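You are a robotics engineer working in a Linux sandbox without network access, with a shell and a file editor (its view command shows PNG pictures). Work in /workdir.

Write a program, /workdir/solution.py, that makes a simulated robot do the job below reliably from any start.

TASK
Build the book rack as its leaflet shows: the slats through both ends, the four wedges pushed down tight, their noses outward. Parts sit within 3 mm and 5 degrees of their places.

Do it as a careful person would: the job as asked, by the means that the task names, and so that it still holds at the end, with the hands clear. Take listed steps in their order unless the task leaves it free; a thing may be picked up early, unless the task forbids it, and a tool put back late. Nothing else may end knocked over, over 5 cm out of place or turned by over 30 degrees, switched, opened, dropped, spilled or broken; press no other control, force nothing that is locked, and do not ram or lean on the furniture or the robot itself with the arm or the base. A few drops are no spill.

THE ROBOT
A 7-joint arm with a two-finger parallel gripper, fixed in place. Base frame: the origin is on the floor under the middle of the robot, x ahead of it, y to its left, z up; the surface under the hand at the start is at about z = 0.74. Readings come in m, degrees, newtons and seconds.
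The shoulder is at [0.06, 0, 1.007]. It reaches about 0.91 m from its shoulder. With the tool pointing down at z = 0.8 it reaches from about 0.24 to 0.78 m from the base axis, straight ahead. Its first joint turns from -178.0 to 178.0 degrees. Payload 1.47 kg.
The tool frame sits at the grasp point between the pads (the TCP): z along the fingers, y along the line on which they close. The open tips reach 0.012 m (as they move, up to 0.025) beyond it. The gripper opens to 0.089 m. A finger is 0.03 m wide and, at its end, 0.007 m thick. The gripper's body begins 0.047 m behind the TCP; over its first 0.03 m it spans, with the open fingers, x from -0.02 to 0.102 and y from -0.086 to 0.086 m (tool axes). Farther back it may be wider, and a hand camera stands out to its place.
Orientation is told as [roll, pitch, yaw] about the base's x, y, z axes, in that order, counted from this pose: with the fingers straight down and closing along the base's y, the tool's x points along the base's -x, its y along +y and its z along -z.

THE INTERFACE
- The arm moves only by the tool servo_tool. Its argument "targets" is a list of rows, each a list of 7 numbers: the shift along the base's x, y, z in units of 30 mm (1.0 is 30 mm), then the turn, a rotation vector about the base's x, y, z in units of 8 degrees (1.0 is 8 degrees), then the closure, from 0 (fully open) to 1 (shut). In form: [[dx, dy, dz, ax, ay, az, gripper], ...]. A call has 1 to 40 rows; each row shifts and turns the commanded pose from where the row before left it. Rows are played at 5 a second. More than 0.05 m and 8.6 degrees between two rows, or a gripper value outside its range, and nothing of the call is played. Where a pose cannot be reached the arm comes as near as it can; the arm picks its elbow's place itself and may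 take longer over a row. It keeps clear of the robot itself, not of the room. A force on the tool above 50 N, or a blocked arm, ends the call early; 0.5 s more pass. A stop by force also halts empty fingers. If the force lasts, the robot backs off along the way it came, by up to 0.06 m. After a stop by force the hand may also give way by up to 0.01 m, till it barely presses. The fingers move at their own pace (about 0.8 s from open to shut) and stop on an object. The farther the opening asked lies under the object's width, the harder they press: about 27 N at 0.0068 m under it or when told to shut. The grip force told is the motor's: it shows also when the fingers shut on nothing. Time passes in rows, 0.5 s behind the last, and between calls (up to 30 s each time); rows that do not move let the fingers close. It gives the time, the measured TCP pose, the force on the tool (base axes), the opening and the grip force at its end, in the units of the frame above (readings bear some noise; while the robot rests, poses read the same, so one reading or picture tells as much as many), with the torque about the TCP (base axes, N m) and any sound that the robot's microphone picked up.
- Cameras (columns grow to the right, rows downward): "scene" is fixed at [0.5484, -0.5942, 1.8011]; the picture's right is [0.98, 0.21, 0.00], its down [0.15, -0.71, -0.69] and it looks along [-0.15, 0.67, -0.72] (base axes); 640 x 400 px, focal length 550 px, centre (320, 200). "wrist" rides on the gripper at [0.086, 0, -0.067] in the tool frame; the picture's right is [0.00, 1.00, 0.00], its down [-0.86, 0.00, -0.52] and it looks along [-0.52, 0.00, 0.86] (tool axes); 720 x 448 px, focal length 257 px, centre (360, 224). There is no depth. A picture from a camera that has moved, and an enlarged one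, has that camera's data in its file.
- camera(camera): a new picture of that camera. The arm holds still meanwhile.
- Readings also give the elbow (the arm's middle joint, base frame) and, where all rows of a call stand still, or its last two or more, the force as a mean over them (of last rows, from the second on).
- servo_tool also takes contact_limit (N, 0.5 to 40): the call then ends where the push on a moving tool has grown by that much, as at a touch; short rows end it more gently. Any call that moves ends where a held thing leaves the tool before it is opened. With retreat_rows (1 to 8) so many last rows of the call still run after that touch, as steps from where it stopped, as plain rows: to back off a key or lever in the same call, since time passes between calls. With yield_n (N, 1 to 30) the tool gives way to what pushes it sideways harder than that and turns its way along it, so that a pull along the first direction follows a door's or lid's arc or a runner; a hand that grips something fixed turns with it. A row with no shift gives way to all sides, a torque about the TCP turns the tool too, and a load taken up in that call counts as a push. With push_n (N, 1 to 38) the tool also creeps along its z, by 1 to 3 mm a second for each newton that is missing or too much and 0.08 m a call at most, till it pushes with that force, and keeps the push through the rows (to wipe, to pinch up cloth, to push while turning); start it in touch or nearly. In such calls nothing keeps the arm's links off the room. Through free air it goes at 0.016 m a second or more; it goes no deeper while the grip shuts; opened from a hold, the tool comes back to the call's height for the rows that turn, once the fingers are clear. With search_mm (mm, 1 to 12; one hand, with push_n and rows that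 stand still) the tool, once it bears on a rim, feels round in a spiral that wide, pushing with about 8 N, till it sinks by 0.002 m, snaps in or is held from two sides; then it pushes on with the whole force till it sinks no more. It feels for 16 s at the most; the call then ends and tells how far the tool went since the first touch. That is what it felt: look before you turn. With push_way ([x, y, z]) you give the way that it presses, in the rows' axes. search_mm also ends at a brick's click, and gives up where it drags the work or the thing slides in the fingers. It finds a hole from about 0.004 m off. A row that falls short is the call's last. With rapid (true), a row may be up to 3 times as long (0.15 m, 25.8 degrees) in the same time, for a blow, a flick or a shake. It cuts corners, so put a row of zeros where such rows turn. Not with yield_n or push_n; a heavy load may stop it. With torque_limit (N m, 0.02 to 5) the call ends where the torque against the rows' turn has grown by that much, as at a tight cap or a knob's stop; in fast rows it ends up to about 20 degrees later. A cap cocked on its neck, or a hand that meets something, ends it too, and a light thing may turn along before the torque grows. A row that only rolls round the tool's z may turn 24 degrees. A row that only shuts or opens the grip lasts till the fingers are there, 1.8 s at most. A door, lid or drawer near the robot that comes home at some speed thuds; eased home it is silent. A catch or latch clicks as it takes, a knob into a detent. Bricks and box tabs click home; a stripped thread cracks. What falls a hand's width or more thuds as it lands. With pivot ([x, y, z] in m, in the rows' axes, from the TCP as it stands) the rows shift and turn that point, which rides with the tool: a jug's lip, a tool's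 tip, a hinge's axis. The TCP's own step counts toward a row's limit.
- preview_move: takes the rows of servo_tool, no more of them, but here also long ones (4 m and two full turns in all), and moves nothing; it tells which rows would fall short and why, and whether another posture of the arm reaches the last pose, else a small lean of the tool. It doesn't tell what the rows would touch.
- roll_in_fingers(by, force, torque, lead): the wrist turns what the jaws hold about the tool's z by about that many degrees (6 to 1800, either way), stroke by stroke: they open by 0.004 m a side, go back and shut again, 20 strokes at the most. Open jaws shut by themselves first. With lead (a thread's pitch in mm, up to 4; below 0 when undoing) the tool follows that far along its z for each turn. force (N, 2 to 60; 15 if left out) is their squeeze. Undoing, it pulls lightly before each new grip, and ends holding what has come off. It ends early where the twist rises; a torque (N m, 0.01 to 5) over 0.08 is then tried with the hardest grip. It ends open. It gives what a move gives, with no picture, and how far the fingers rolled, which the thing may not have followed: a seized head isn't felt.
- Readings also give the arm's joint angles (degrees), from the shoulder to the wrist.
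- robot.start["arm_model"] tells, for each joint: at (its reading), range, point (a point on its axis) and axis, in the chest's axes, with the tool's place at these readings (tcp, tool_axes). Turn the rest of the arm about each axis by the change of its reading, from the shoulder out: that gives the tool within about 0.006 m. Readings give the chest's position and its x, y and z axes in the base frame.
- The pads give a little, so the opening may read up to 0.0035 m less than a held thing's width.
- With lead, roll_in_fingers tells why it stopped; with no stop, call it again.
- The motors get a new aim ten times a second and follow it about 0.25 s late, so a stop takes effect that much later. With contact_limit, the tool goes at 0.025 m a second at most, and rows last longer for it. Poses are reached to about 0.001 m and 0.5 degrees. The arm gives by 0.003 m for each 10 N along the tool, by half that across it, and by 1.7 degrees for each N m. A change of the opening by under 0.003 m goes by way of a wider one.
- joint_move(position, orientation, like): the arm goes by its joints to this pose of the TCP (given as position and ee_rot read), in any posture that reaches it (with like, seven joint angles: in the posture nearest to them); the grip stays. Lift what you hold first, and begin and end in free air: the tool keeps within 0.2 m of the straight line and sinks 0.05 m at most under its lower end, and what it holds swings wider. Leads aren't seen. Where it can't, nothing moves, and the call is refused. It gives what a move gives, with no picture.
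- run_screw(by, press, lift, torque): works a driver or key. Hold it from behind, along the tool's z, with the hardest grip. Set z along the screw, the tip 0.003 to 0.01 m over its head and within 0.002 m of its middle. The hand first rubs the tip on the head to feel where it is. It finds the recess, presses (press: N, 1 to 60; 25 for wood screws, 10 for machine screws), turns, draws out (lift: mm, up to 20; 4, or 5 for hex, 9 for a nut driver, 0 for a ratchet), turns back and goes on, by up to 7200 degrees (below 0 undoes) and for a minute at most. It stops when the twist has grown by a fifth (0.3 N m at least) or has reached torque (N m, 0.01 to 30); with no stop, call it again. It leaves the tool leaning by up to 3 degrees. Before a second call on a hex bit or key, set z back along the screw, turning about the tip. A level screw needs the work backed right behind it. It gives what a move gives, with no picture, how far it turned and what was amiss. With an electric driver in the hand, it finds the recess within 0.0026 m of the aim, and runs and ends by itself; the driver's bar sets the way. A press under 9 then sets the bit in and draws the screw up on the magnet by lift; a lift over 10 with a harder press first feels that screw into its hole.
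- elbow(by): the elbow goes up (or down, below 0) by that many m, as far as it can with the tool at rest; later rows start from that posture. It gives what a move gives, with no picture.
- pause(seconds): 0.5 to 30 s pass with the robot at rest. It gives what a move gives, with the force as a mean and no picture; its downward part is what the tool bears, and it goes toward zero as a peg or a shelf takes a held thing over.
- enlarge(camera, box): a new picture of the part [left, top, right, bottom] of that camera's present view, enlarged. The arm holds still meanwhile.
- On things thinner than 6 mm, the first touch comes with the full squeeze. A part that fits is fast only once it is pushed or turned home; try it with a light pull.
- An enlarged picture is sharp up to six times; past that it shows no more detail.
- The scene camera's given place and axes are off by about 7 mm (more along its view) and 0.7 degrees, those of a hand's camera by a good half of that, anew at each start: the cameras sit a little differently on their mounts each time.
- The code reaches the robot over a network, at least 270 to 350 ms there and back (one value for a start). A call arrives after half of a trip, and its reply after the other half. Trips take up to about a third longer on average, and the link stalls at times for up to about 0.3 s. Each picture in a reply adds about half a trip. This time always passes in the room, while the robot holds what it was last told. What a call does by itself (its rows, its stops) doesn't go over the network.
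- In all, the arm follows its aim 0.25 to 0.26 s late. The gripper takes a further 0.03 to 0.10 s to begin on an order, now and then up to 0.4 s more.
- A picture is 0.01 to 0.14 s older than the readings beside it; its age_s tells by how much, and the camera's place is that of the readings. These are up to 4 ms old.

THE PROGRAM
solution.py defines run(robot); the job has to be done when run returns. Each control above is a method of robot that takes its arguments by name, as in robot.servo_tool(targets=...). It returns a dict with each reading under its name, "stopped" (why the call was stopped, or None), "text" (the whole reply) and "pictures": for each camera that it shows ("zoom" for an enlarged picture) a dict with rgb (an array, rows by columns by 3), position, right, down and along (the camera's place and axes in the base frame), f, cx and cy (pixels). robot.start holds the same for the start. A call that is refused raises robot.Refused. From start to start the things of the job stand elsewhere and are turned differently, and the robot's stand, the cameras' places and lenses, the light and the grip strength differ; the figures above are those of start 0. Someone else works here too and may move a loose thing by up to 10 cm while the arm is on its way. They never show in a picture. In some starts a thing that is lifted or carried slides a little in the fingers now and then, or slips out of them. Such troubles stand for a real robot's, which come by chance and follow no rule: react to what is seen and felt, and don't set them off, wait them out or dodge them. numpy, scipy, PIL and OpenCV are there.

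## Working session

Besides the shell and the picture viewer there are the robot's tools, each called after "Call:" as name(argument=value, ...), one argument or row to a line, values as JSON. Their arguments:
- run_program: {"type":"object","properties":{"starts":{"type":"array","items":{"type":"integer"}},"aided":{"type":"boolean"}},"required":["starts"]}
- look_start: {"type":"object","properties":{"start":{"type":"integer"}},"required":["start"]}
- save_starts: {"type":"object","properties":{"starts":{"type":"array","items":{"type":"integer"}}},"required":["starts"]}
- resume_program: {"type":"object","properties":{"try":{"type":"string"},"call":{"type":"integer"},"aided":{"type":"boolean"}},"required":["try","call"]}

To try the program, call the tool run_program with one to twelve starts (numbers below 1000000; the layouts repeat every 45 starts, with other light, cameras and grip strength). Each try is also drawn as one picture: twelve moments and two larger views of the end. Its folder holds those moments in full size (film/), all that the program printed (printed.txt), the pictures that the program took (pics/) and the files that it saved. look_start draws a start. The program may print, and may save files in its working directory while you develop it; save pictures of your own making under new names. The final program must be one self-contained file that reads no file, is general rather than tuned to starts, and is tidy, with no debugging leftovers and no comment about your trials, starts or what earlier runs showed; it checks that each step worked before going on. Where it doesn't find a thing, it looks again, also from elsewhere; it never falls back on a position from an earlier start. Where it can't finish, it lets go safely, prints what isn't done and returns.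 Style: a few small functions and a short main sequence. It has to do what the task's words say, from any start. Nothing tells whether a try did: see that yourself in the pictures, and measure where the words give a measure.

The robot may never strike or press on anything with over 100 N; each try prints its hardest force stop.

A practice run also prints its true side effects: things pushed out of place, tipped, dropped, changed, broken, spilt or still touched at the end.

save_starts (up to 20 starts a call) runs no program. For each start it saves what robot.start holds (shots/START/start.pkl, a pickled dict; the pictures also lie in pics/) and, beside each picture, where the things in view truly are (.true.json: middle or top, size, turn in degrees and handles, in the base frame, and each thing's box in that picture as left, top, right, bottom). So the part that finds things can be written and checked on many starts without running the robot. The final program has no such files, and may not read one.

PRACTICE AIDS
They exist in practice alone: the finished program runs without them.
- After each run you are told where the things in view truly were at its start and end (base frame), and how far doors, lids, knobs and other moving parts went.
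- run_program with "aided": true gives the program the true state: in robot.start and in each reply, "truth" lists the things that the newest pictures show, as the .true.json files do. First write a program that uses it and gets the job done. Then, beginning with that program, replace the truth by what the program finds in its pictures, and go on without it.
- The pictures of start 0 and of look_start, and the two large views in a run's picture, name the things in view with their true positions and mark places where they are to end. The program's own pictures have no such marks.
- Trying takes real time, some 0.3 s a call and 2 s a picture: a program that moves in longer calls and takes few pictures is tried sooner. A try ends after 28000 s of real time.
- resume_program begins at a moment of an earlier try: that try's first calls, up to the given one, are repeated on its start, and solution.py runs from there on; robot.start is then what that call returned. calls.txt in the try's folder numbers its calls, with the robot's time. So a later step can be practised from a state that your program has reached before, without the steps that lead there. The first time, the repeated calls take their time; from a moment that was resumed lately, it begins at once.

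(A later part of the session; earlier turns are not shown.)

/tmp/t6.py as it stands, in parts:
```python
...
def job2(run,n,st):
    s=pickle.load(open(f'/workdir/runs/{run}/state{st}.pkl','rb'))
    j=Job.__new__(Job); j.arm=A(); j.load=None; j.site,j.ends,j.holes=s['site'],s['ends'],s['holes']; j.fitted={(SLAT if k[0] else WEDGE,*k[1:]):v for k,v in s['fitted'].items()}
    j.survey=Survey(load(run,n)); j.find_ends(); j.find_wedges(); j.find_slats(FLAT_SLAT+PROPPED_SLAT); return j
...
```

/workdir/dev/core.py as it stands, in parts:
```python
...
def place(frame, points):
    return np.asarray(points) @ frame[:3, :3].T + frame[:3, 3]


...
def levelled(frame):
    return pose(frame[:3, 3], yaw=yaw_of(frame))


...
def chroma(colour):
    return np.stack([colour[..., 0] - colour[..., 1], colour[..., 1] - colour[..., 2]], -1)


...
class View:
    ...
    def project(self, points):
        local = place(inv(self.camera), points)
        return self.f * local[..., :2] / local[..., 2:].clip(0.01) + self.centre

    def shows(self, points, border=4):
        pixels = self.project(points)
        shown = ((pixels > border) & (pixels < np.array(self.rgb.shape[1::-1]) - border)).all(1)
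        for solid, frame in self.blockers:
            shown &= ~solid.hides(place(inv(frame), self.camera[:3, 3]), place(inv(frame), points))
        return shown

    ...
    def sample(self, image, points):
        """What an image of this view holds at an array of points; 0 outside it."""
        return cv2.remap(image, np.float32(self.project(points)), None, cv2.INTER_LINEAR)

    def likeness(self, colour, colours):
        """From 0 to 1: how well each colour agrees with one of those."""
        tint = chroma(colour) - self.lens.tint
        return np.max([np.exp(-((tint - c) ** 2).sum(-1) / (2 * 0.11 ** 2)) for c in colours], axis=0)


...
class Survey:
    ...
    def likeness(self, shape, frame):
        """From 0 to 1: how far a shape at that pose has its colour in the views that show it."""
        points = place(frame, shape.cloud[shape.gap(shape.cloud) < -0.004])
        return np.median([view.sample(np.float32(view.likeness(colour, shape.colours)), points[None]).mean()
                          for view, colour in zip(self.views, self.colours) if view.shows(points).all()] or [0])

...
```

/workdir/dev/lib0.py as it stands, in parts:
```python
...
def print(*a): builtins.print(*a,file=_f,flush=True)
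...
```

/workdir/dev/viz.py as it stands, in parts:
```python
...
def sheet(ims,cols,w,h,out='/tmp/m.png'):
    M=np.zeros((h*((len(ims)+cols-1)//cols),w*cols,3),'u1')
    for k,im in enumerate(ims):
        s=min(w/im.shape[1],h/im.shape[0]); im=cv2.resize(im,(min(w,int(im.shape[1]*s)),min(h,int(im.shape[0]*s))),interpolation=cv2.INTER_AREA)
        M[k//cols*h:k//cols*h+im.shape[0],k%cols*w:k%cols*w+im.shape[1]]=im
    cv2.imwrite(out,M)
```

```bash
cd /workdir/runs/039_start45; grep -E "^   ends|survey" log.txt | cut -c1-200; ls *.pkl; cat /tmp/sv.py /tmp/t6.py /tmp/t5.py /tmp/sh.py; for d in ../039_*; do echo $d $(grep -E "^   ends" $d/log.txt | sed 's/.*wedges //' | tr '\n' ' '); done
```

```text
   survey end 0.68 end 0.73 holder 0.60 slat 0.70 slat 0.69 board 0.65 | t25
   ends [634.9 229.1 741.1 -4.6 0.3 41.2] [341.5 423.8 737.8 0. 0. 143.3] slats [204.5 508.1 765.8 -0.1 0.1 54.8] [136.3 556.3 766.6 -0.5 0.2 54.9] wedges 3
   survey end 0.69 end 0.74 holder 0.60 slat 0.73 slat 0.71 board 0.66 | t88
   ends [636.2 231.1 746.8 -4.8 -0. 41.2] [343. 424.9 741. 0. 0. 143.4] slats [205.4 509.2 767.3 -0.4 0. 54.9] [136.9 557.6 767.1 -1.1 0.1 55. ] wedges 2
   survey end 0.72 end 0.69 holder 0.59 slat 0.72 slat 0.71 board 0.66 | t152
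   ends [396.1 223.8 741.6 0. 0. 96.9] [ 636.2 230.7 746.8 5.  0. -138.9] slats [205.4 509.2 767.2 -0.5 0. 54.9] [136.8 557.5 767.1 -1. -0. 54.9] wedges 3
   survey end 0.66 end 0.70 holder 0.59 slat 0.71 board 0.68 | t238
   ends [398. 216.1 741.4 0. 0. 95.5] [ 636.4 230.7 746.6 4.9 0. -138.8] slats [136.7 557.5 767. -0.9 -0.1 54.9] wedges 3
   survey end 0.62 end 0.69 holder 0.59 board 0.71 | t317
   ends [398. 213.6 741.5 0. 0. 96.9] [ 636.5 230.7 746.5 4.9 -0. -138.8] slats wedges 3
   survey end 0.62 end 0.67 holder 0.61 board 0.70 | t446
   ends [398. 213.7 741.5 0. 0. 96.8] [ 636.4 231. 746.6 4.8 -0. -138.9] slats wedges 3
   survey end 0.61 end 0.67 holder 0.61 board 0.72 | t541
   ends [398.1 213.7 741.7 0. 0. 96.8] [ 636.5 231. 746.7 5.  0.1 -138.8] slats wedges 3
   survey end 0.63 end 0.71 holder 0.60 board 0.72 | t667
   ends [398. 213.5 741.6 0. 0. 96.8] [ 636.4 230.8 746.6 5.  0. -138.8] slats wedges 3
   survey end 0.62 end 0.68 holder 0.61 board 0.70 | t815
   ends [398.1 213.6 741.5 0. 0. 96.8] [ 636.4 230.9 746.7 4.9 -0. -138.8] slats wedges 2
state0.pkl
state104.pkl
state151.pkl
state195.pkl
state228.pkl
state23.pkl
state271.pkl
state318.pkl
state54.pkl
survey117.pkl
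survey13.pkl
survey164.pkl
survey208.pkl
survey241.pkl
survey284.pkl
survey331.pkl
survey36.pkl
survey67.pkl
import sys,pickle,cv2,numpy as np
sys.path.insert(0,'/workdir/dev'); import core,viz
from core import *
def load(run,n):
    calls,vs,err=pickle.load(open(f'/workdir/runs/{run}/survey{n}.pkl','rb'))
    lens=Lens(); lens.error=err; views=[]
    for rgb,told,f,c,tool in vs:
        v=View.__new__(View); v.lens,v.tool,v.blockers,v.told,v.rgb,v.f,v.centre=lens,tool,[(hand_solid(.04,camera=False),tool)],told,rgb,f,c; views.append(v)
    lens.tint=table_tint(views[-1].rgb); return views
if __name__=='__main__':
    viz.sheet([v.rgb[...,::-1] for v in load(sys.argv[1],sys.argv[2])],2,720,448)
import sys; sys.path.insert(0,'/tmp')
from t5 import *
def job2(run,n,st):
    s=pickle.load(open(f'/workdir/runs/{run}/state{st}.pkl','rb'))
    j=Job.__new__(Job); j.arm=A(); j.load=None; j.site,j.ends,j.holes=s['site'],s['ends'],s['holes']; j.fitted={(SLAT if k[0] else WEDGE,*k[1:]):v for k,v in s['fitted'].items()}
    j.survey=Survey(load(run,n)); j.find_ends(); j.find_wedges(); j.find_slats(FLAT_SLAT+PROPPED_SLAT); return j
if __name__=='__main__':
  for run,n,st in (('036_start9',205,192),('036_start9',248,235),('036_start14',380,367)):
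    j=job2(run,n,st); t=time.time()
    rests = [shift(z=TABLE + ground) @ rest for ground in (0, 0.009,0.039,0.051) for rest in FALLEN_WEDGE]
    for g in j.survey.guesses(WEDGE,rests,360): print(run,place(g,WEDGE.middle).round(3),yaw_of(g@pose(pitch=-90)).round(),g[2,:3].round(1))
    print(time.time()-t)
import sys; sys.path.insert(0,'/tmp')
from sv import *
import time
class A:
    def __init__(s): s.lens=Lens(); s.aim=s.tool=tool_pose((.4,.3,1.09),-135); s.reading={'width':.04}
    def __getattr__(s,k): return lambda *a,**kw: print('  arm',k,[np.round(x[:3,3],3) if getattr(x,'shape',0)==(4,4) else x for x in a if getattr(x,'ndim',0)!=2 or x.shape==(4,4)],kw)
def job(run,n):
    j=Job.__new__(Job); j.arm=A(); j.load=None; j.site=None; j.ends=[]; j.fitted={}; j.holes={y: pose((-0.0073, y, 0.035), pitch=-0.7) for y in HOLDER_HOLES}
    j.survey=Survey(load(run,n)); j.find_ends(); j.find_wedges(); return j
if __name__=='__main__':
    print(len(HELD_WEDGE.points),len(WEDGE.points))
    j=job('033_start7',36); j.find_slats(FLAT_SLAT)
    for s in j.slats: print(s[:3,3],j.choose_grip(s,SLAT_GRIP,[]))
    t=time.time(); j.drag(j.slats[0]); print(j.slats[0][:3,3],j.choose_grip(j.slats[0],SLAT_GRIP,[]),time.time()-t)
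import sys,cv2
sys.path.insert(0,'/workdir/dev'); import viz
cols=int(sys.argv[1]); w=int(sys.argv[2]); ims=[]
for a in sys.argv[3:]:
    d,ns=a.split(':')
    for n in ns.split(','): ims.append(cv2.imread('/workdir/runs/%s/%s'%(d,'fit%03d.jpg'%int(n) if n.isdigit() else n)))
viz.sheet(ims,cols,w,int(w*448/720))
../039_start45 3 2 3 3 3 3 3 3 2
../039_start47 4 4 4 4 4 3 2 2 1 0
../039_start48 0 4 4 4 4 3 2 2 2 1 2 2 2
../039_start50 4 4 4 4 4 3 2 2 1 0
../039_start52 4 4 4 4 4 4 3 2 2 1 0
../039_start54 4 4 4 4 4 3 2 2 1 0
../039_start59 4 4 4 4 4 3 2 2 1 0
../039_start60 4 4 4 4 4 3 2 2 1 0
../039_start61 4 4 4 4 4 3 2 2 1 0
../039_start62 4 4 4 4 4 3 2 2 1 0
../039_start63 4 4 4 4 4 3 2 2 2 1 0 0 0 0
../039_start64 4 4 4 4 4 4 3 2 2 1 0
```

```bash
cd /workdir; cat > /tmp/t7.py <<'E'
import sys; sys.path.insert(0,'/tmp')
from t6 import *
run,n,st=sys.argv[1],int(sys.argv[2]),int(sys.argv[3])
j=job2(run,n,st); s=j.survey
ims=[]
for y,local in j.holes.items():
    w=levelled(j.holder)@local; pts=place(w,WEDGE_HEAD.cloud[WEDGE_HEAD.gap(WEDGE_HEAD.cloud)<-0.004])
    print(y,[ (round(float(v.sample(np.float32(v.likeness(c,CREAM)),pts[None]).mean()),2), (chroma(v.sample(c,pts[None]))[0].mean(0)-v.lens.tint).round(2).tolist(), int(v.sample(v.rgb,pts[None]).mean())) for v,c in zip(s.views,s.colours) if v.shows(pts).all()])
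for v in s.views:
    p=v.project(j.holder[:3,3]).astype(int); im=np.pad(v.rgb,((100,100),(100,100),(0,0)))
    if 0<p[0]<720 and 0<p[1]<448: ims.append(cv2.resize(im[p[1]+30:p[1]+170,p[0]:p[0]+200,::-1],None,fx=3,fy=3))
viz.sheet(ims,2,600,420)
E
rm -f /tmp/m.png; python3 /tmp/t7.py 039_start45 164 151
```

```text
-0.0825 [(0.33, [0.1899999976158142, -0.03999999910593033], 236), (0.07, [0.17000000178813934, -0.12999999523162842], 254)]
-0.0275 [(0.73, [0.23000000417232513, 0.05999999865889549], 207), (0.5, [0.18000000715255737, 0.019999999552965164], 239), (0.08, [0.17000000178813934, -0.12999999523162842], 253)]
0.0275 [(0.97, [0.27000001072883606, 0.10999999940395355], 202), (0.83, [0.2199999988079071, 0.07000000029802322], 228), (0.26, [0.17000000178813934, -0.05000000074505806], 247)]
0.0825 [(0.97, [0.2800000011920929, 0.11999999731779099], 192), (0.92, [0.23999999463558197, 0.09000000357627869], 221), (0.46, [0.18000000715255737, 0.009999999776482582], 242)]
```

View /tmp/m.png

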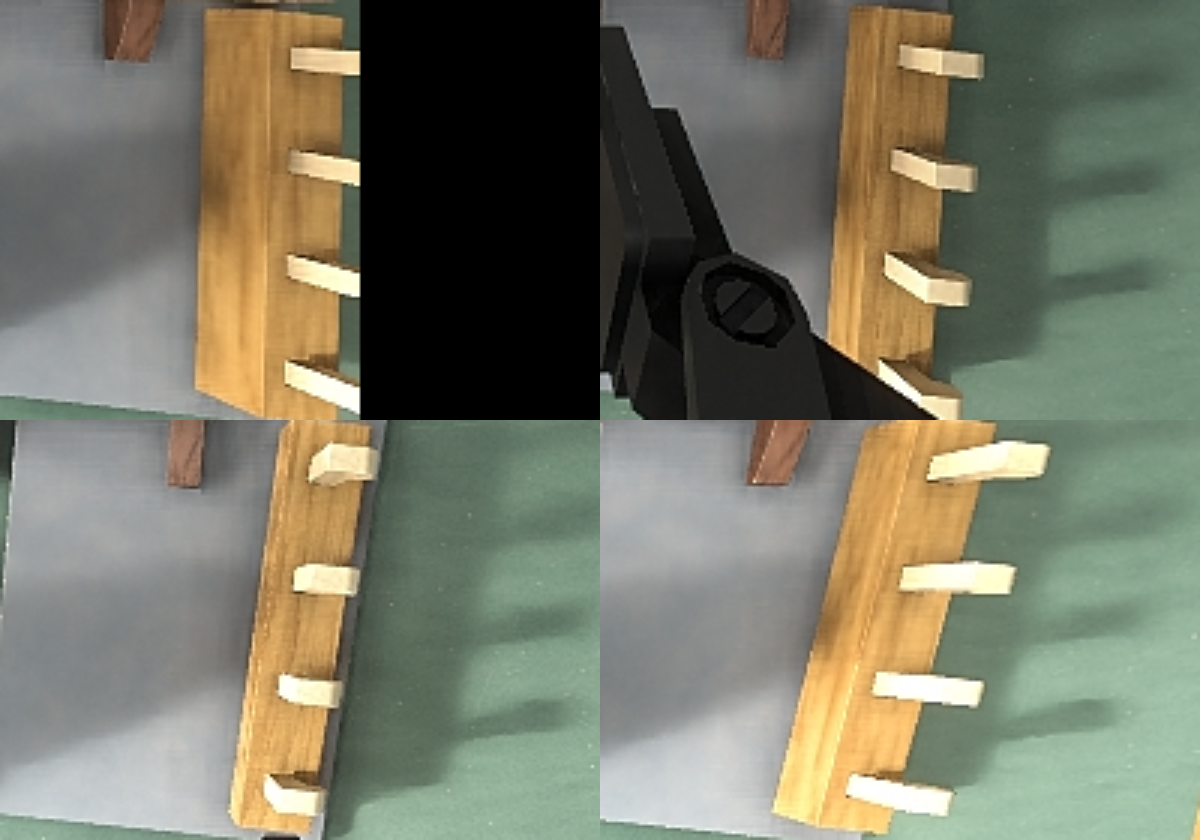

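```bash
cd /workdir/runs/039_start48; awk '/> fit_wedge 0 1/{p=1} p' log.txt | grep -v route | cut -c1-200 | awk '/fit_wedge|PRINT|let_go|retrieve|find_fallen|pick|held|stow|feed|carry|left the tool|survey|thud/ || (/a wedge 0\.[4-9]/)' | head -120
```

```text
> fit_wedge 0 1 c206
  > pick a wedge [676.6 85.5 815. 0. -0.7 -49.2] c210
   fit 53 a wedge 0.67 off [-1.5 0.5 -0. 0.1 0. 0. ] pose [676. 87. 815. 0.1 -0.7 -49.2]
   held: width 0.0118 grip 26.9 [-23. 0. -2. 180. 0. -0.]
  > carry [431.8 217. 896.4 -0. -0. -89.8] c218
   c220 t437 servo 18 {} at [438.2 192.2 890.6] [-0.4, -0.2, 91.8] F [1.7, -0.1, -0.3]  w 0.0 stopped in row 16: the held thing left the tool 
PRINT the second wedge: it slipped out of the fingers
> let_go it slipped out of the fingers c220
   survey end 0.50 end 0.63 holder 0.59 board 0.63 | t463
> fit_wedge 0 1 c235
 > retrieve_wedge c239
  > find_fallen_wedge c239
   fit 58 a wedge 0.75 off [ 1.9 -0.6 -3.8 1.7 0.4 0.3] pose [ 551.2 94.7 756.9 -88.3 0.3 -168.4]
   fit 59 a wedge 0.51 off [-3.2 0.1 -4.8 0.9 -7.7 -0.2] pose [533.2 91.9 756.4 90.9 0.2 4.3]
   fit 61 a wedge 0.40 off [-0.9 2.5 -5.6 -0.7 -0.3 -3.6] pose [546.5 97.7 776.2 -13.7 74.2 -91.5]
  > pick a wedge [ 551.2 94.7 756.9 -88.3 0.3 -168.4] c245
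   fit 67 a wedge 0.80 off [ 0.1 -1.2 0.1 0.3 0.2 -0.8] pose [ 551.2 94.6 758.1 -88. -0.4 -168.6]
   held: width 0.0246 grip 27.0 [-17.9 12. 14.6 136.7 -0.2 -90.2]
  > stow [ 643.8 49.2 815.5 0.  0. -139.1] c254
   > carry [ 643.8 49.2 848.5 0.  0. -139.1] c254
   fit 68 a wedge 0.71 off [-0.2 0.1 0.2 0. 0.1 0. ] pose [ 646.2 48.6 860.6 0.2 -0.1 -139.2]
   > feed [ 643.8 49.2 848.5 0.  0. -139.1] c258
  > pick a wedge [ 644.5 49.8 823.5 0.  0. -139.1] c265
   fit 69 a wedge 0.63 off [-0.3 1.2 0.1 -0.3 0. -0.4] pose [ 645.5 49.1 823.6 -0.3 0. -139.5]
   held: width 0.012 grip 26.5 [-23. 0. -2. 180. 0. -0.]
  > carry [431.9 217.3 896.3 -0. -0. -89.8] c275
   fit 70 a wedge 0.81 off [-0.3 0. 1. -0.1 -1. 0. ] pose [432.7 216.3 896.9 -0.1 -0.8 -89.8]
   fit 73 a wedge 0.81 off [ 0.1 0. 0.1 0. -0.1 0. ] pose [432.3 245.1 859.6 -0. 0.2 -89.9]
  > feed [431.8 245.5 860.4 -0. 0.2 -89.8] c282
   survey end 0.49 end 0.62 holder 0.59 board 0.63 | t617
 > pick an end [646.9 267.2 746.2 -4.7 0.2 -4.1] c306
   held: width 0.0181 grip 26.6 [ 0. -0. 83. 180. 0. -90.]
 > carry [461.9 543.5 757.5 0. 0. -89.5] c313
   survey end 0.49 end 0.50 holder 0.60 board 0.64 | t690
> fit_wedge 1 -1 c343
  > pick a wedge [719.1 121.5 815.4 0. -0.7 -48.7] c347
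   fit 86 a wedge 0.68 off [-1.6 0.5 -0.3 -0.1 0. -0.1] pose [718.5 123. 815.1 -0.1 -0.7 -48.8]
   held: width 0.0121 grip 27.1 [-23. 0. -2. 180. 0. -0.]
  > carry [428.8 466.9 896.2 -0. 0. 90.6] c354
   c356 t726 servo 32 {} at [603.9 423.7 847.3] [-0.2, -0.1, -136.8] F [-1.2, 1.8, -0.2]  w 0.0 stopped in row 19: the held thing left the tool 
PRINT the third wedge: it slipped out of the fingers
> let_go it slipped out of the fingers c356
   survey end 0.48 end 0.50 holder 0.62 board 0.63 | t752
> fit_wedge 1 -1 c371
 > retrieve_wedge c375
  > find_fallen_wedge c375
   fit 91 a wedge 0.54 off [ 0.9 -9.3 -4.9 6.8 -7.6 6. ] pose [ 680.1 280. 755.2 -82.8 5.5 -160.1]
   fit 92 a wedge 0.73 off [-1.5 10.6 -3.8 -9. 1.1 6.6] pose [663. 275.3 756.5 80.9 -6.4 13.6]
   fit 94 a wedge 0.41 off [-0.4 -4.3 -3.4 -1.7 -0. 9.1] pose [668.3 278. 765.8 29. 72.6 -46.1]
  > pick a wedge [663. 275.3 756.5 80.9 -6.4 13.6] c381
   fit 100 a wedge 0.80 off [ 0.4 1.4 0.1 -1.1 -0.1 -1.3] pose [663.2 275.5 757.9 79.8 -5.2 13.3]
   held: width 0.0251 grip 27.1 [ -17.9 -11.9 14.4 -144.2 3.8 84.7]
  > stow [638.3 40.9 815.6 0. 0. 41.5] c389
   > carry [638.3 40.9 848.6 0. 0. 41.5] c389
   fit 101 a wedge 0.60 off [-0.4 -0.4 -0.5 0. 0.2 -0.1] pose [639.1 40.3 859.6 0.1 0.3 41.4]
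   > feed [638.3 40.9 848.6 0. 0. 41.5] c393
  > pick a wedge [637.6 40.3 823.6 0. 0. 41.5] c401
PRINT the third wedge: a wedge is not where it was
> let_go a wedge is not where it was c406
   survey end 0.48 end 0.51 holder 0.59 board 0.64 | t865
> fit_wedge 1 -1 c421
  > pick a wedge [637.9 39.3 823.5 0. 0. 41.7] c425
PRINT the third wedge: a wedge is not where it was
> let_go a wedge is not where it was c429
   survey end 0.50 end 0.50 holder 0.58 board 0.65 | t913
> fit_wedge 1 -1 c444
  > pick a wedge [638.1 39.1 823.3 0. 0. 41.6] c448
PRINT the third wedge: a wedge is not where it was
> let_go a wedge is not where it was c452
   survey end 0.49 end 0.50 holder 0.58 board 0.65 | t962
> fit_wedge 1 -1 c467
  > pick a wedge [638.1 39.1 823.3 0. 0. 41.6] c471
PRINT the third wedge: a wedge is not where it was
> let_go a wedge is not where it was c475
PRINT Not done: the third wedge, the fourth wedge, tightening the wedges
```

```bash
cd /workdir/runs/039_start48; awk '/> stow \[638.3/{p=1} p' log.txt | cut -c1-220 | head -32; rm -f /tmp/m.png; python3 /tmp/sh.py 3 480 039_start48:100,101,102,107,69,86
```

```text
  > stow [638.3 40.9 815.6 0. 0. 41.5] c389
   > carry [638.3 40.9 848.6 0. 0. 41.5] c389
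   route z 798..866..862 goal [634.9 66.6 849.7 -55. -36. -0. ] turn 24 bend 90
   fit 101 a wedge 0.60 off [-0.4 -0.4 -0.5 0. 0.2 -0.1] pose [639.1 40.3 859.6 0.1 0.3 41.4]
   > feed [638.3 40.9 848.6 0. 0. 41.5] c393
   c394 t815 servo 6 {'cont': 3} at [635.9 67. 845.5] [-0.1, -35.9, -55.1] F [0.2, -0.3, 0.8]  w 0.0251 stopped in row 4: TOUCH 
   c395 t817 servo 6 {'push': 2} at [633.7 68.9 844.8] [0.1, -36.2, -55.1] F [0.0, 0.0, 3.0]  w 0.0251  
   c396 t819 servo 4 {'cont': 3} at [633.5 68.9 844.2] [0.0, -36.0, -55.0] F [0.0, 0.3, -0.4]  w 0.0251 stopped in row 3: TOUCH 
   c397 t822 servo 10 {'push': 2} at [636.3 66.4 838.8] [0.0, -36.0, -55.1] F [-0.3, 0.1, 0.7]  w 0.0248  
   c398 t823 servo 2 {'cont': 3} at [636.1 66.3 835.7] [-0.1, -36.1, -55.0] F [-0.1, 0.4, 1.5]  w 0.0248  
   c399 t824 servo 4 {'cont': 3} at [635.4 66.1 833.3] [0.0, -36.0, -55.0] F [0.7, 1.0, -1.0]  w 0.0248 stopped in row 3: TOUCH 
 > insert_wedge 1 -1 c401
  > pick a wedge [637.6 40.3 823.6 0. 0. 41.5] c401
   route z 922..922..918 goal [ 654.8 55.5 881.6 -138.5 -0.  0. ] turn -83 bend 0
   fit 102 a wedge 0.37 off [-0.6 -4.7 0.1 0. -0. -0.6] pose [640.2 36.3 823.6 0. -0. 40.9]
PRINT the third wedge: a wedge is not where it was
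> let_go a wedge is not where it was c406
> look_around 2 c408
   survey end 0.48 end 0.51 holder 0.59 board 0.64 | t865
   ends [464.1 250.3 741.5 0. 0. 90.6] [461.9 427.6 741.4 0. 0. -89.5] slats wedges 2
> straighten_rack c421
> fit_wedge 1 -1 c421
   route z 1090..1090..918 goal [428.6 459.3 885.4 -89.5 -0. 0. ] turn 45 bend 0
   fit 103 an end 0.70 off [-0.5 0.2 0.1 0. -0. 0.1] pose [462.1 428.1 741.4 0. -0. -89.4]
   fit 104 a wedge 0.22 off [ 0.2 0.4 -0.9 -0.1 -0. 0.1] pose [428.7 437. 825.3 -0.1 0. 90.7]
   fit 105 a wedge 0.18 off [-0.3 -1.6 1.4 -0.2 0.1 -0.5] pose [430.6 436.5 837.7 -0.2 0.1 90.1]
   fit 106 a wedge 0.13 off [-0.2 -0.3 1.1 -0.1 -0. -0.1] pose [429.3 436.6 847.3 -0.1 0. 90.5]
 > insert_wedge 1 -1 c425
  > pick a wedge [637.9 39.3 823.5 0. 0. 41.7] c425
   route z 918..918..918 goal [ 655.1 54.6 881.5 -138.3 -0.  0. ] turn -49 bend 0
   fit 107 a wedge 0.36 off [-0.4 -3.6 0. 0. -0. -0.5] pose [640. 36.3 823.5 0. -0. 41.2]
PRINT the third wedge: a wedge is not where it was
```

View /tmp/m.png

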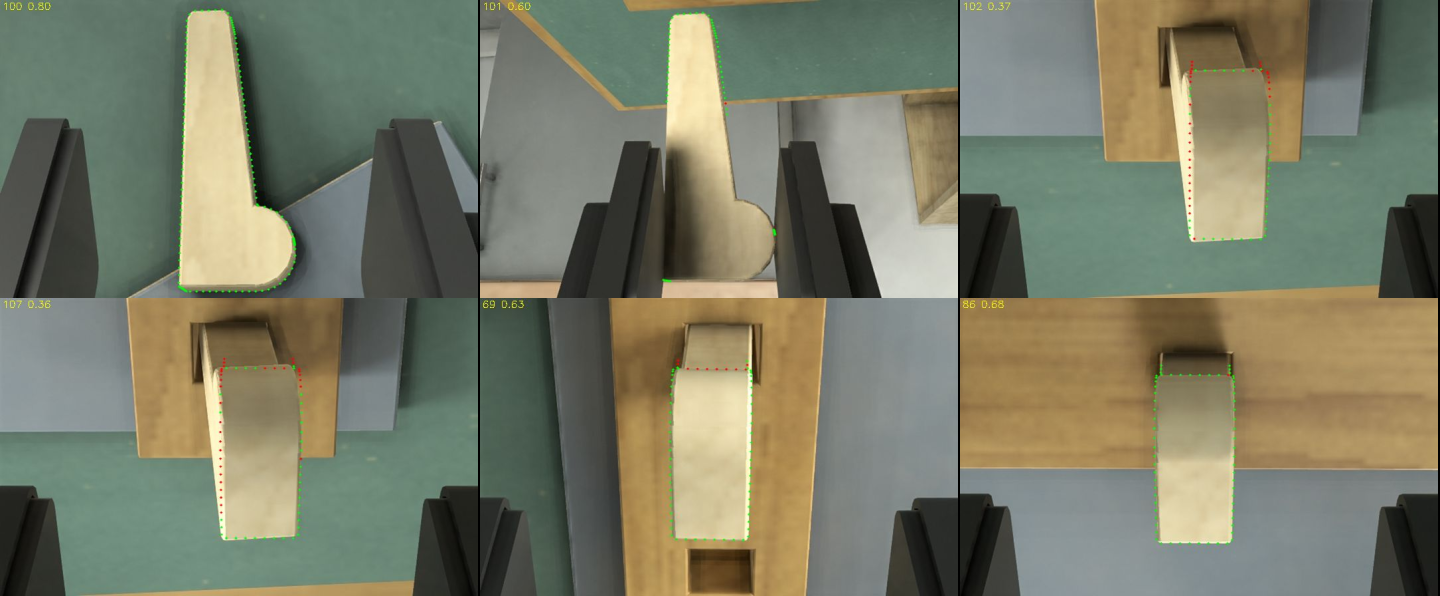

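```bash
cd /workdir/runs/039_start63; awk '/> fit_second_end/{p=1} p' log.txt | head -14 | cut -c1-200; echo ...; awk '/> fit_wedge 1 1/{p=1} p' log.txt | grep -v route | cut -c1-200 | awk '/fit_wedge|PRINT|let_go|retrieve|find_fallen|pick|held|stow|feed|put|carry|left the tool|survey|thud/ || (/a wedge 0\.[4-9]/)' | head -70
```

```text
> fit_second_end c256
 > pick an end [595.1 309.5 749.3 0. 0. 175.1] c256
   route z 1090..1090..917 goal [595.1 309.5 907.2 -94.9 -0. 0. ] turn 40 bend 0
   fit 57 an end 0.62 off [ 0.8 1. 0.5 -0.1 -0.1 0.4] pose [594.2 308.6 749.7 -0.1 -0.1 175.5]
   held: width 0.0181 grip 26.7 [ 0. -0. 83. 180. 0. -90.]
 > carry [ 415.4 537.9 756.4 0.  0. -105.1] c263
   route z 878..878..839 goal [415.4 537.9 839.4 -15.1 -0. -0. ] turn 79 bend 57
   c265 t543 servo 21 {} at [417.7 538.4 847.2] [0.6, 0.1, -15.1] F [3.9, 0.2, 8.9] [4.1, -0.22, 8.5] w 0.0181  
   fit 58 an end 0.06 off [-0. 1.1 1. -0.3 -0. -0. ] pose [ 419.1 538.8 765.6 -0.4 0.5 -105.1]
   fit 59 an end 0.25 off [-0. 18.5 -4. 10.2 0. 0.2] pose [ 435.9 534.3 760.6 10.1 0.6 -104.9]
   fit 60 an end 0.55 off [ 0.6 21.7 -23.3 0.5 -0.5 0.1] pose [ 438.9 533. 741.3 0.5 0. -105. ]
   fit 61 a slat 0.65 off [0.2 0.4 1.3 0.1 0.7 0.1] pose [ 394.8 337.5 785.3 -0. -0.6 -104.4]
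   fit 62 a slat 0.66 off [ 2. -1.2 1.8 0. 1.6 1.7] pose [ 331.8 353.4 785.7 -0.1 -0.1 -104.4]
   c271 t551 servo 4 {'cont': 3} at [381.4 496.2 848.1] [0.4, 0.5, -15.6] F [0.2, 0.2, -1.8]  w 0.0181 stopped in row 4: TOUCH 
...
> fit_wedge 1 1 c379
  > pick a wedge [650.7 228.8 814.7 -0. -0.7 -41.6] c383
   fit 83 a wedge 0.65 off [-0.4 -1.2 -0.2 0.1 0. -0. ] pose [649.6 228.2 814.5 0.1 -0.7 -41.6]
   held: width 0.012 grip 26.9 [-23. 0. -2. 180. 0. -0.]
  > carry [420.5 436.4 895.5 -0. -0.1 77.3] c391
PRINT the fourth wedge: a wedge is not in the fingers as it was
> let_go a wedge is not in the fingers as it was c394
 > stow [649.6 228.2 814.5 0.1 -0.7 -41.6] c394
  > carry [649.3 228.4 847.5 0.1 -0.7 -41.6] c394
   survey end 0.43 end 0.41 end 0.41 end 0.42 end 0.19 end 0.17 end 0.18 end 0.18 end 0.41 end 0.41 end 0.19 end 0.17 end 0.18 end 0.17 end 0.14 holder 0.59 board 0.56 | t893
> fit_wedge 1 1 c412
 > retrieve_wedge c416
  > find_fallen_wedge c416
   fit 128 a wedge 0.46 off [ 0.5 -9.5 0.1 8.5 0.1 -5.9] pose [ 658.1 218.5 750.2 93.5 -84.1 -133. ]
   fit 129 a wedge 0.47 off [-1.8 10.1 -1.3 -8. -2.4 -2.8] pose [660.2 215.3 777.4 -16.2 72.2 123.5]
  > pick a wedge [ 658.1 218.5 750.2 93.5 -84.1 -133. ] c436
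PRINT the fourth wedge: the hand cannot get at a wedge
> let_go the hand cannot get at a wedge c436
   survey end 0.44 end 0.39 end 0.39 end 0.44 end 0.18 end 0.44 end 0.19 end 0.17 end 0.39 end 0.39 end 0.18 end 0.19 end 0.18 end 0.17 end 0.20 holder 0.58 board 0.55 | t1019
> fit_wedge 1 1 c451
 > retrieve_wedge c455
  > find_fallen_wedge c455
   fit 149 a wedge 0.41 off [ 1.4 -1.2 1.7 2.6 4.1 -2.7] pose [705.1 179.1 774.8 -10.9 78.9 -49.9]
   fit 153 a wedge 0.47 off [-14.1 -1.4 -8.2 4.5 -20. -4.1] pose [673.9 205. 787.3 -3.1 54.9 135.7]
  > pick a wedge [673.9 205. 787.3 -3.1 54.9 135.7] c463
   fit 154 a wedge 0.59 off [-3.2 -0.7 0. 0.6 0.3 0.3] pose [675.7 204.3 789.9 -2.1 55.1 136.2]
   held: width 0.012 grip 26.7 [ -11.5 0.5 -0.9 176.9 -54.9 -176.2]
  > put [711.6 167.8 766.7 -3.1 54.9 131.2] c472
   > carry [711.6 167.8 766.7 -3.1 54.9 131.2] c472
   fit 157 a wedge 0.69 off [ 1. -0.1 10.7 -0.2 0.4 0. ] pose [705.7 174.7 804.7 -3.1 55.3 131.5]
  > pick a wedge [711.4 167.4 771.8 -3.9 54.9 131.1] c489
   fit 159 a wedge 0.41 off [ 0.5 -0.8 -0.1 0.6 -0. 2.9] pose [711.9 168. 771.4 0.9 55. 136.2]
   held: width 0.0122 grip 27.6 [ 2.3 0.5 6.3 179.6 -9.9 -177.8]
  > stow [541.7 103.9 814.6 0. 0. -41.5] c497
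   > carry [541.7 103.9 847.6 0. 0. -41.5] c497
   > feed [541.7 103.9 847.6 0. 0. -41.5] c501
  > pick a wedge [541. 104.5 814.6 0. 0. -41.5] c505
PRINT the fourth wedge: a wedge is not where it was
> let_go a wedge is not where it was c510
   survey end 0.43 end 0.44 end 0.44 end 0.43 end 0.19 end 0.19 end 0.17 end 0.18 end 0.44 end 0.44 end 0.19 end 0.19 end 0.18 end 0.17 end 0.16 holder 0.59 board 0.56 | t1190
> fit_wedge 1 1 c525
 > retrieve_wedge c529
  > find_fallen_wedge c529
   fit 170 a wedge 0.46 off [ 1.3 -2. 4.8 -1.4 -0.3 -0.1] pose [586.2 64.5 741.3 164.4 -89.7 152.3]
   fit 171 a wedge 0.56 off [15.1 1.9 3. 2. 19.5 1.5] pose [586.3 64.6 752.5 160.1 85.2 -63.7]
   fit 174 a wedge 0.69 off [ 1.5 3.5 4.5 -1.2 0.9 -0.4] pose [632.3 21. 741.5 22.2 -89. 114.6]
   fit 175 a wedge 0.58 off [ 6.7 -3.1 3.8 0.9 6.3 -2.8] pose [631.7 22. 760.8 -16.6 80.9 -59.9]
  > pick a wedge [632.3 21. 741.5 22.2 -89. 114.6] c533
   fit 176 a wedge 0.75 off [ 0.1 0.3 -0.6 -0.1 -1. 0.5] pose [ 631.7 21.2 741.6 -126.1 -89.8 -97.2]
   held: width 0.0118 grip 26.9 [ -20.2 -0.1 25.8 -157.8 89. 22.2]
  > put [611.8 21.1 740. 22.2 -89. -25.2] c540
   > carry [611.8 21.1 740. 22.2 -89. -25.2] c540
   fit 177 a wedge 0.69 off [ 0.2 -0.2 -0.5 0.1 0.6 -0. ] pose [612.5 20.5 755.8 23.9 -88.8 -26.6]
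  > pick a wedge [612.5 21. 742.2 31.3 -89.2 -34.6] c551
   fit 179 a wedge 0.81 off [ 1.5 -0.2 1.6 0.2 -0.3 0.4] pose [610.9 20.8 743.7 1. -89.6 -4. ]
   held: width 0.0118 grip 27.0 [ -22.7 -0.1 19. -179.6 44.1 0.5]
  > stow [541.4 103.9 814.9 0. 0. -41.5] c558
   > carry [541.4 103.9 847.9 0. 0. -41.5] c558
   fit 180 a wedge 0.74 off [-0.4 -0.2 0.3 -0.1 0.4 0. ] pose [539.7 104.4 860.3 0.2 0.4 -41.5]
   > feed [541.4 103.9 847.9 0. 0. -41.5] c562
  > pick a wedge [540.7 104.5 814.9 0. 0. -41.5] c572
   fit 181 a wedge 0.61 off [-1.9 0.2 -0.2 -0.3 -0. -0.3] pose [539.3 105.9 814.7 -0.3 -0. -41.8]
   held: width 0.0121 grip 27.1 [-23. 0. -2. 180. 0. -0.]
  > carry [420.5 436.6 895.6 -0. -0. 77.3] c581
   fit 182 a wedge 0.76 off [-0.2 -0.2 -0.9 -0.3 -1.8 0.1] pose [419.9 437. 895.8 -0.2 -1.8 77.5]
   fit 185 a wedge 0.78 off [ 0.1 0.1 0.1 -0.1 -0.1 0. ] pose [413.6 408.8 860.6 -0.1 -0.1 77.5]
  > feed [414.7 408. 859.9 -0. -0.1 77.4] c588
   survey end 0.45 end 0.40 end 0.40 end 0.44 end 0.18 end 0.16 end 0.19 end 0.21 end 0.40 end 0.40 end 0.18 end 0.16 end 0.19 end 0.18 end 0.17 holder 0.60 board 0.58 | t1389
 > fit_wedge 0 -1 c616
   fit 188 a wedge 0.71 off [ 0.4 -0.2 1.4 -0.1 -0.4 0.1] pose [ 366.7 216.6 826.9 0.1 -0.3 -103.8]
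```

```bash
cd /workdir/runs/039_start63; awk '/> carry \[420.5 436.4/{p=1} p' log.txt | head -14 | cut -c1-200;  awk '/> stow \[541.7 103.9/{p=1} p' log.txt | head -16 | cut -c1-200; rm -f /tmp/m.png; python3 /tmp/sh.py 4 400 039_start63:84,87,128,153,154,157,159,160,161,162,163,174
```

```text
  > carry [420.5 436.4 895.5 -0. -0.1 77.3] c391
   route z 858..894..894 goal [ 425.5 458.9 893.5 -102.7 0.1 0. ] turn 119 bend 40
   fit 84 a wedge 0.15 off [-0.2 -0.6 0.8 -0.3 -0.1 0.1] pose [421.7 435.8 895.6 -0.4 -0.2 77. ]
   fit 85 a wedge 0.11 off [ 2.6 -0. -7.1 -0. -0.2 0. ] pose [421.8 438.7 887.7 -0. -0.3 76.9]
   fit 86 a wedge 0.12 off [ 7.4 -0. -1.8 0. 3.1 0. ] pose [422.9 443.4 893. 0. 3. 76.9]
PRINT the fourth wedge: a wedge is not in the fingers as it was
> let_go a wedge is not in the fingers as it was c394
 > stow [649.6 228.2 814.5 0.1 -0.7 -41.6] c394
  > carry [649.3 228.4 847.5 0.1 -0.7 -41.6] c394
   route z 894..894..858 goal [ 666.5 213.1 845.8 -221.6 0.7 -0.1] turn -119 bend 40
   fit 87 a wedge 0.07 off [-0. -0.1 0.1 -0. -0. 0. ] pose [649.2 227.2 858.4 0.2 -0.6 -41.7]
   fit 88 a wedge 0.10 off [ 1.7 0. -6.5 -0. -0.5 -0. ] pose [650.6 226.1 851.8 0.3 -1.2 -41.7]
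   fit 89 a wedge 0.10 off [ 1.8 0. -6.4 -0. -0.5 -0. ] pose [650.7 226. 851.9 0.3 -1.1 -41.7]
   c397 t867 servo 5 {'cont': 3} at [666.7 212. 856.3] [-0.2, 0.6, 138.3] F [-0.7, -0.3, 0.6]  w 0.012 stopped in row 2: TOUCH 
  > stow [541.7 103.9 814.6 0. 0. -41.5] c497
   > carry [541.7 103.9 847.6 0. 0. -41.5] c497
   route z 803..867..866 goal [542.3 102.7 854.2 -39.3 -9.9 -0. ] turn 182 bend 40
   fit 160 a wedge 0.17 off [-0.4 0.2 -0.8 0.1 0.5 -0. ] pose [541.8 105. 857.6 0.3 0.6 -41.8]
   fit 161 a wedge 0.38 off [ 1.7 0.3 7.4 0.3 -1.9 0. ] pose [543.5 103.6 865.8 0.4 -1.7 -41.8]
   fit 162 a wedge 0.37 off [ 0.1 0.2 8.3 0.2 -2.6 0. ] pose [542.2 104.6 866.7 0.4 -2.5 -41.8]
   > feed [541.7 103.9 847.6 0. 0. -41.5] c501
   c502 t1146 servo 6 {'cont': 3} at [540.9 103.7 833.5] [-0.1, -8.3, -39.2] F [-0.4, 0.6, -0.5]  w 0.0122  
   c503 t1148 servo 4 {'cont': 3} at [541.8 103.5 833.1] [-0.1, -8.4, -39.2] F [0.6, -0.6, 0.7]  w 0.0122 stopped in row 3: TOUCH 
 > insert_wedge 1 1 c505
  > pick a wedge [541. 104.5 814.6 0. 0. -41.5] c505
   route z 920..920..918 goal [ 558.2 89.3 872.7 -221.5 -0.  0. ] turn -182 bend 0
   fit 163 a wedge 0.15 off [ 3. -0.3 -0.1 -0. 0. -0.1] pose [543. 102.3 814.5 -0. 0. -41.6]
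PRINT the fourth wedge: a wedge is not where it was
> let_go a wedge is not where it was c510
> look_around 3 c512
```

View /tmp/m.png

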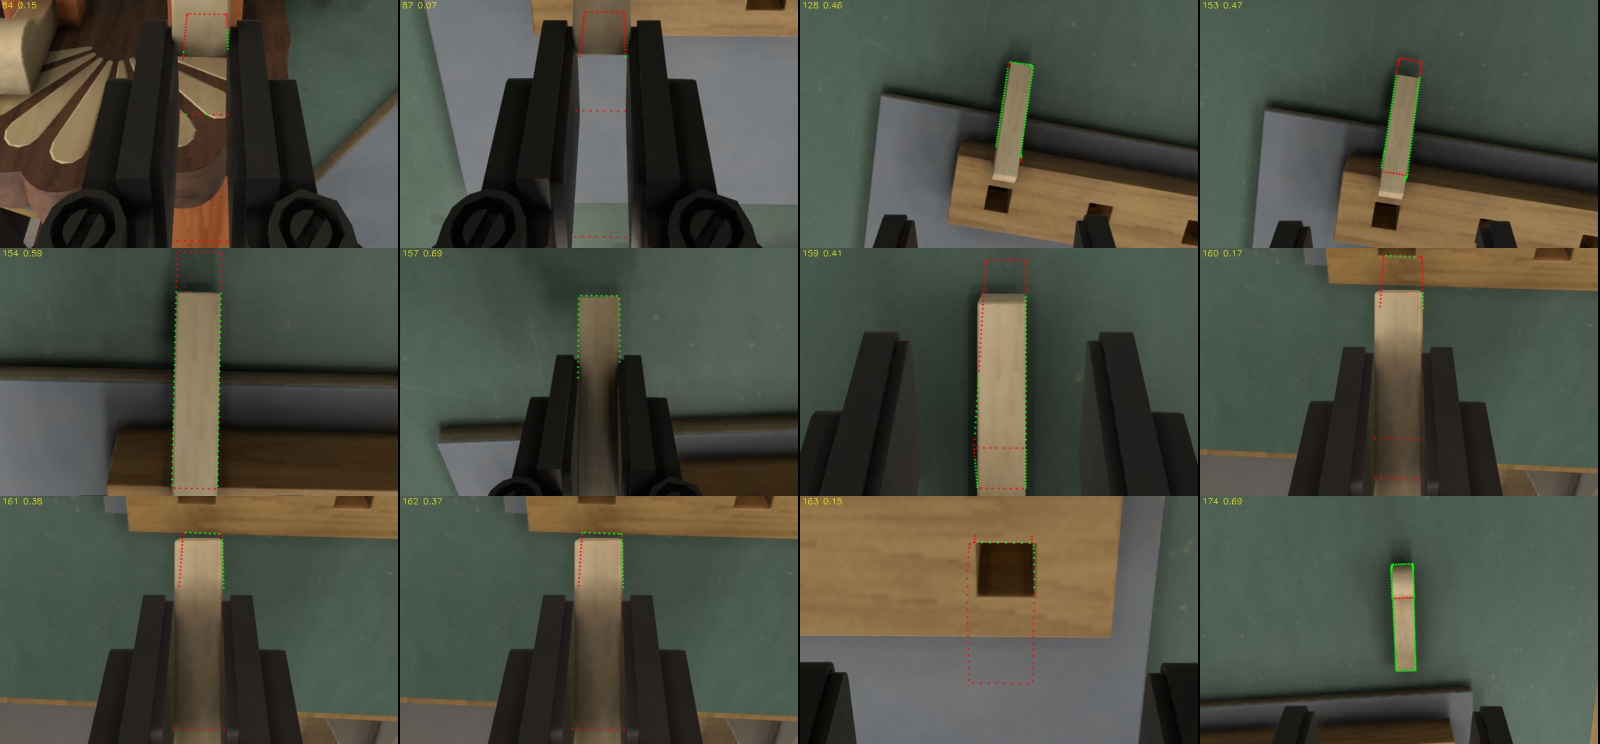

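```bash
cd /workdir/runs; cat > /tmp/slides.py <<'E'
import glob,re,sys
import numpy as np
for f in sorted(glob.glob('03[1-9]*/log.txt')+glob.glob('0[4-9]*/log.txt')):
    if len(sys.argv)>1 and not f.startswith(sys.argv[1]): continue
    L=open(f).read().split('\n'); n=0
    for i,l in enumerate(L):
        if '> carry' in l:
            n+=1; fits=[]
            for m in L[i+1:i+8]:
                if '>' in m or 'PRINT' in m: break
                if 'left the tool' in m: print(f[:-8],'carry',n,'LEFT',re.search(r'servo (\d+)',m).group(1),m.split('stopped in')[1][:8]); break
                r=re.match(r'\s+fit (\d+) (.*) (\d\.\d\d) off \[(.*?)\]',m)
                if r:
                    fits.append((float(r.group(3)),r.group(2),np.array(r.group(4).split(),float),r.group(1)))
                    if fits[-1][0]>.5 or len(fits)==3: break
            if fits:
                b=max(fits,key=lambda x:x[0])
                if b[0]<.45 or np.abs(b[2][:3]).max()>3 or np.abs(b[2][3:]).max()>3: print(f[:-8],'carry',n,b[3],b[1],b[0],b[2])
E
python3 /tmp/slides.py; grep -c "> carry" 039*/log.txt | awk -F: '{s+=$2} END{print s}'
```

```text
032_start1 carry 8 LEFT 40  row 1: 
033_start3 carry 8 115 a wedge 0.61 [ -3.1   0.  -13.8  -0.5  -7.4  -0. ]
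033_start7 carry 3 34 a slat 0.26 [11.5 -0.1 -3.1  0.  -4.9  0.1]
033_start7 carry 4 LEFT 30  row 17:
033_start8 carry 8 110 a wedge 0.53 [ 5.7  0.6  3.5 -0.1  2.9 -0.2]
036_start0 carry 1 18 an end 0.62 [ -0.1  -0.2 -14.8   0.2  -0.1  -0.1]
036_start0 carry 7 70 a wedge 0.84 [-0.  -0.1 -3.2  0.1 -0.9  0. ]
036_start14 carry 8 LEFT 16  row 16:
036_start15 carry 3 LEFT 10  row 1: 
036_start5 carry 2 LEFT 31  row 14:
036_start5 carry 4 32 a slat 0.79 [ 0.9 -0.5 -4.4  0.  -2.5  0.2]
036_start5 carry 5 46 a wedge 0.64 [ 0.8  0.2 -3.1  0.2  0.2 -0.1]
036_start5 carry 9 84 a wedge 0.63 [ 1.7  0.  -5.  -0.1  0.1 -0. ]
036_start9 carry 1 19 an end 0.47 [ -0.   28.2 -16.    4.5   0.2   0. ]
036_start9 carry 5 LEFT 17  row 15:
039_start47 carry 5 52 a wedge 0.78 [ 0.4 -0.  -3.2  0.1 -0.8  0. ]
039_start47 carry 6 58 an end 0.64 [ 0.1 -0.4 -4.9  0.1 -0.1 -0.1]
039_start48 carry 1 18 an end 0.55 [  0.2   1.  -14.7   0.5  -0.1   0. ]
039_start48 carry 5 LEFT 18  row 16:
039_start48 carry 8 76 an end 0.54 [-0.1 -0.8 -3.8 -0.3  0.1 -0.1]
039_start48 carry 9 LEFT 32  row 19:
039_start50 carry 8 83 a wedge 0.58 [ 2.1 -0.1 -8.7 -0.2 -0.8  0. ]
039_start59 carry 3 29 a slat 0.8 [ 0.1 -0.2 -3.6  0.  -1.9  0.4]
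039_start60 carry 5 45 a wedge 0.77 [-0.5  0.1 -3.5 -0.1 -0.9  0. ]
039_start63 carry 4 42 a wedge 0.74 [ 0.1 -0.2 -3.3 -0.  -1.   0. ]
039_start63 carry 6 60 an end 0.55 [  0.6  21.7 -23.3   0.5  -0.5   0.1]
039_start63 carry 8 84 a wedge 0.15 [-0.2 -0.6  0.8 -0.3 -0.1  0.1]
039_start63 carry 9 88 a wedge 0.1 [ 1.7  0.  -6.5 -0.  -0.5 -0. ]
039_start63 carry 10 157 a wedge 0.69 [ 1.  -0.1 10.7 -0.2  0.4  0. ]
039_start63 carry 11 161 a wedge 0.38 [ 1.7  0.3  7.4  0.3 -1.9  0. ]
039_start64 carry 1 18 an end 0.67 [ -0.3   5.  -15.1   0.6   0.2   0. ]
039_start64 carry 3 LEFT 20  row 2: 
039_start64 carry 7 60 an end 0.67 [ 0.1 -0.9 -3.9  0.  -0.1  0. ]
102
```

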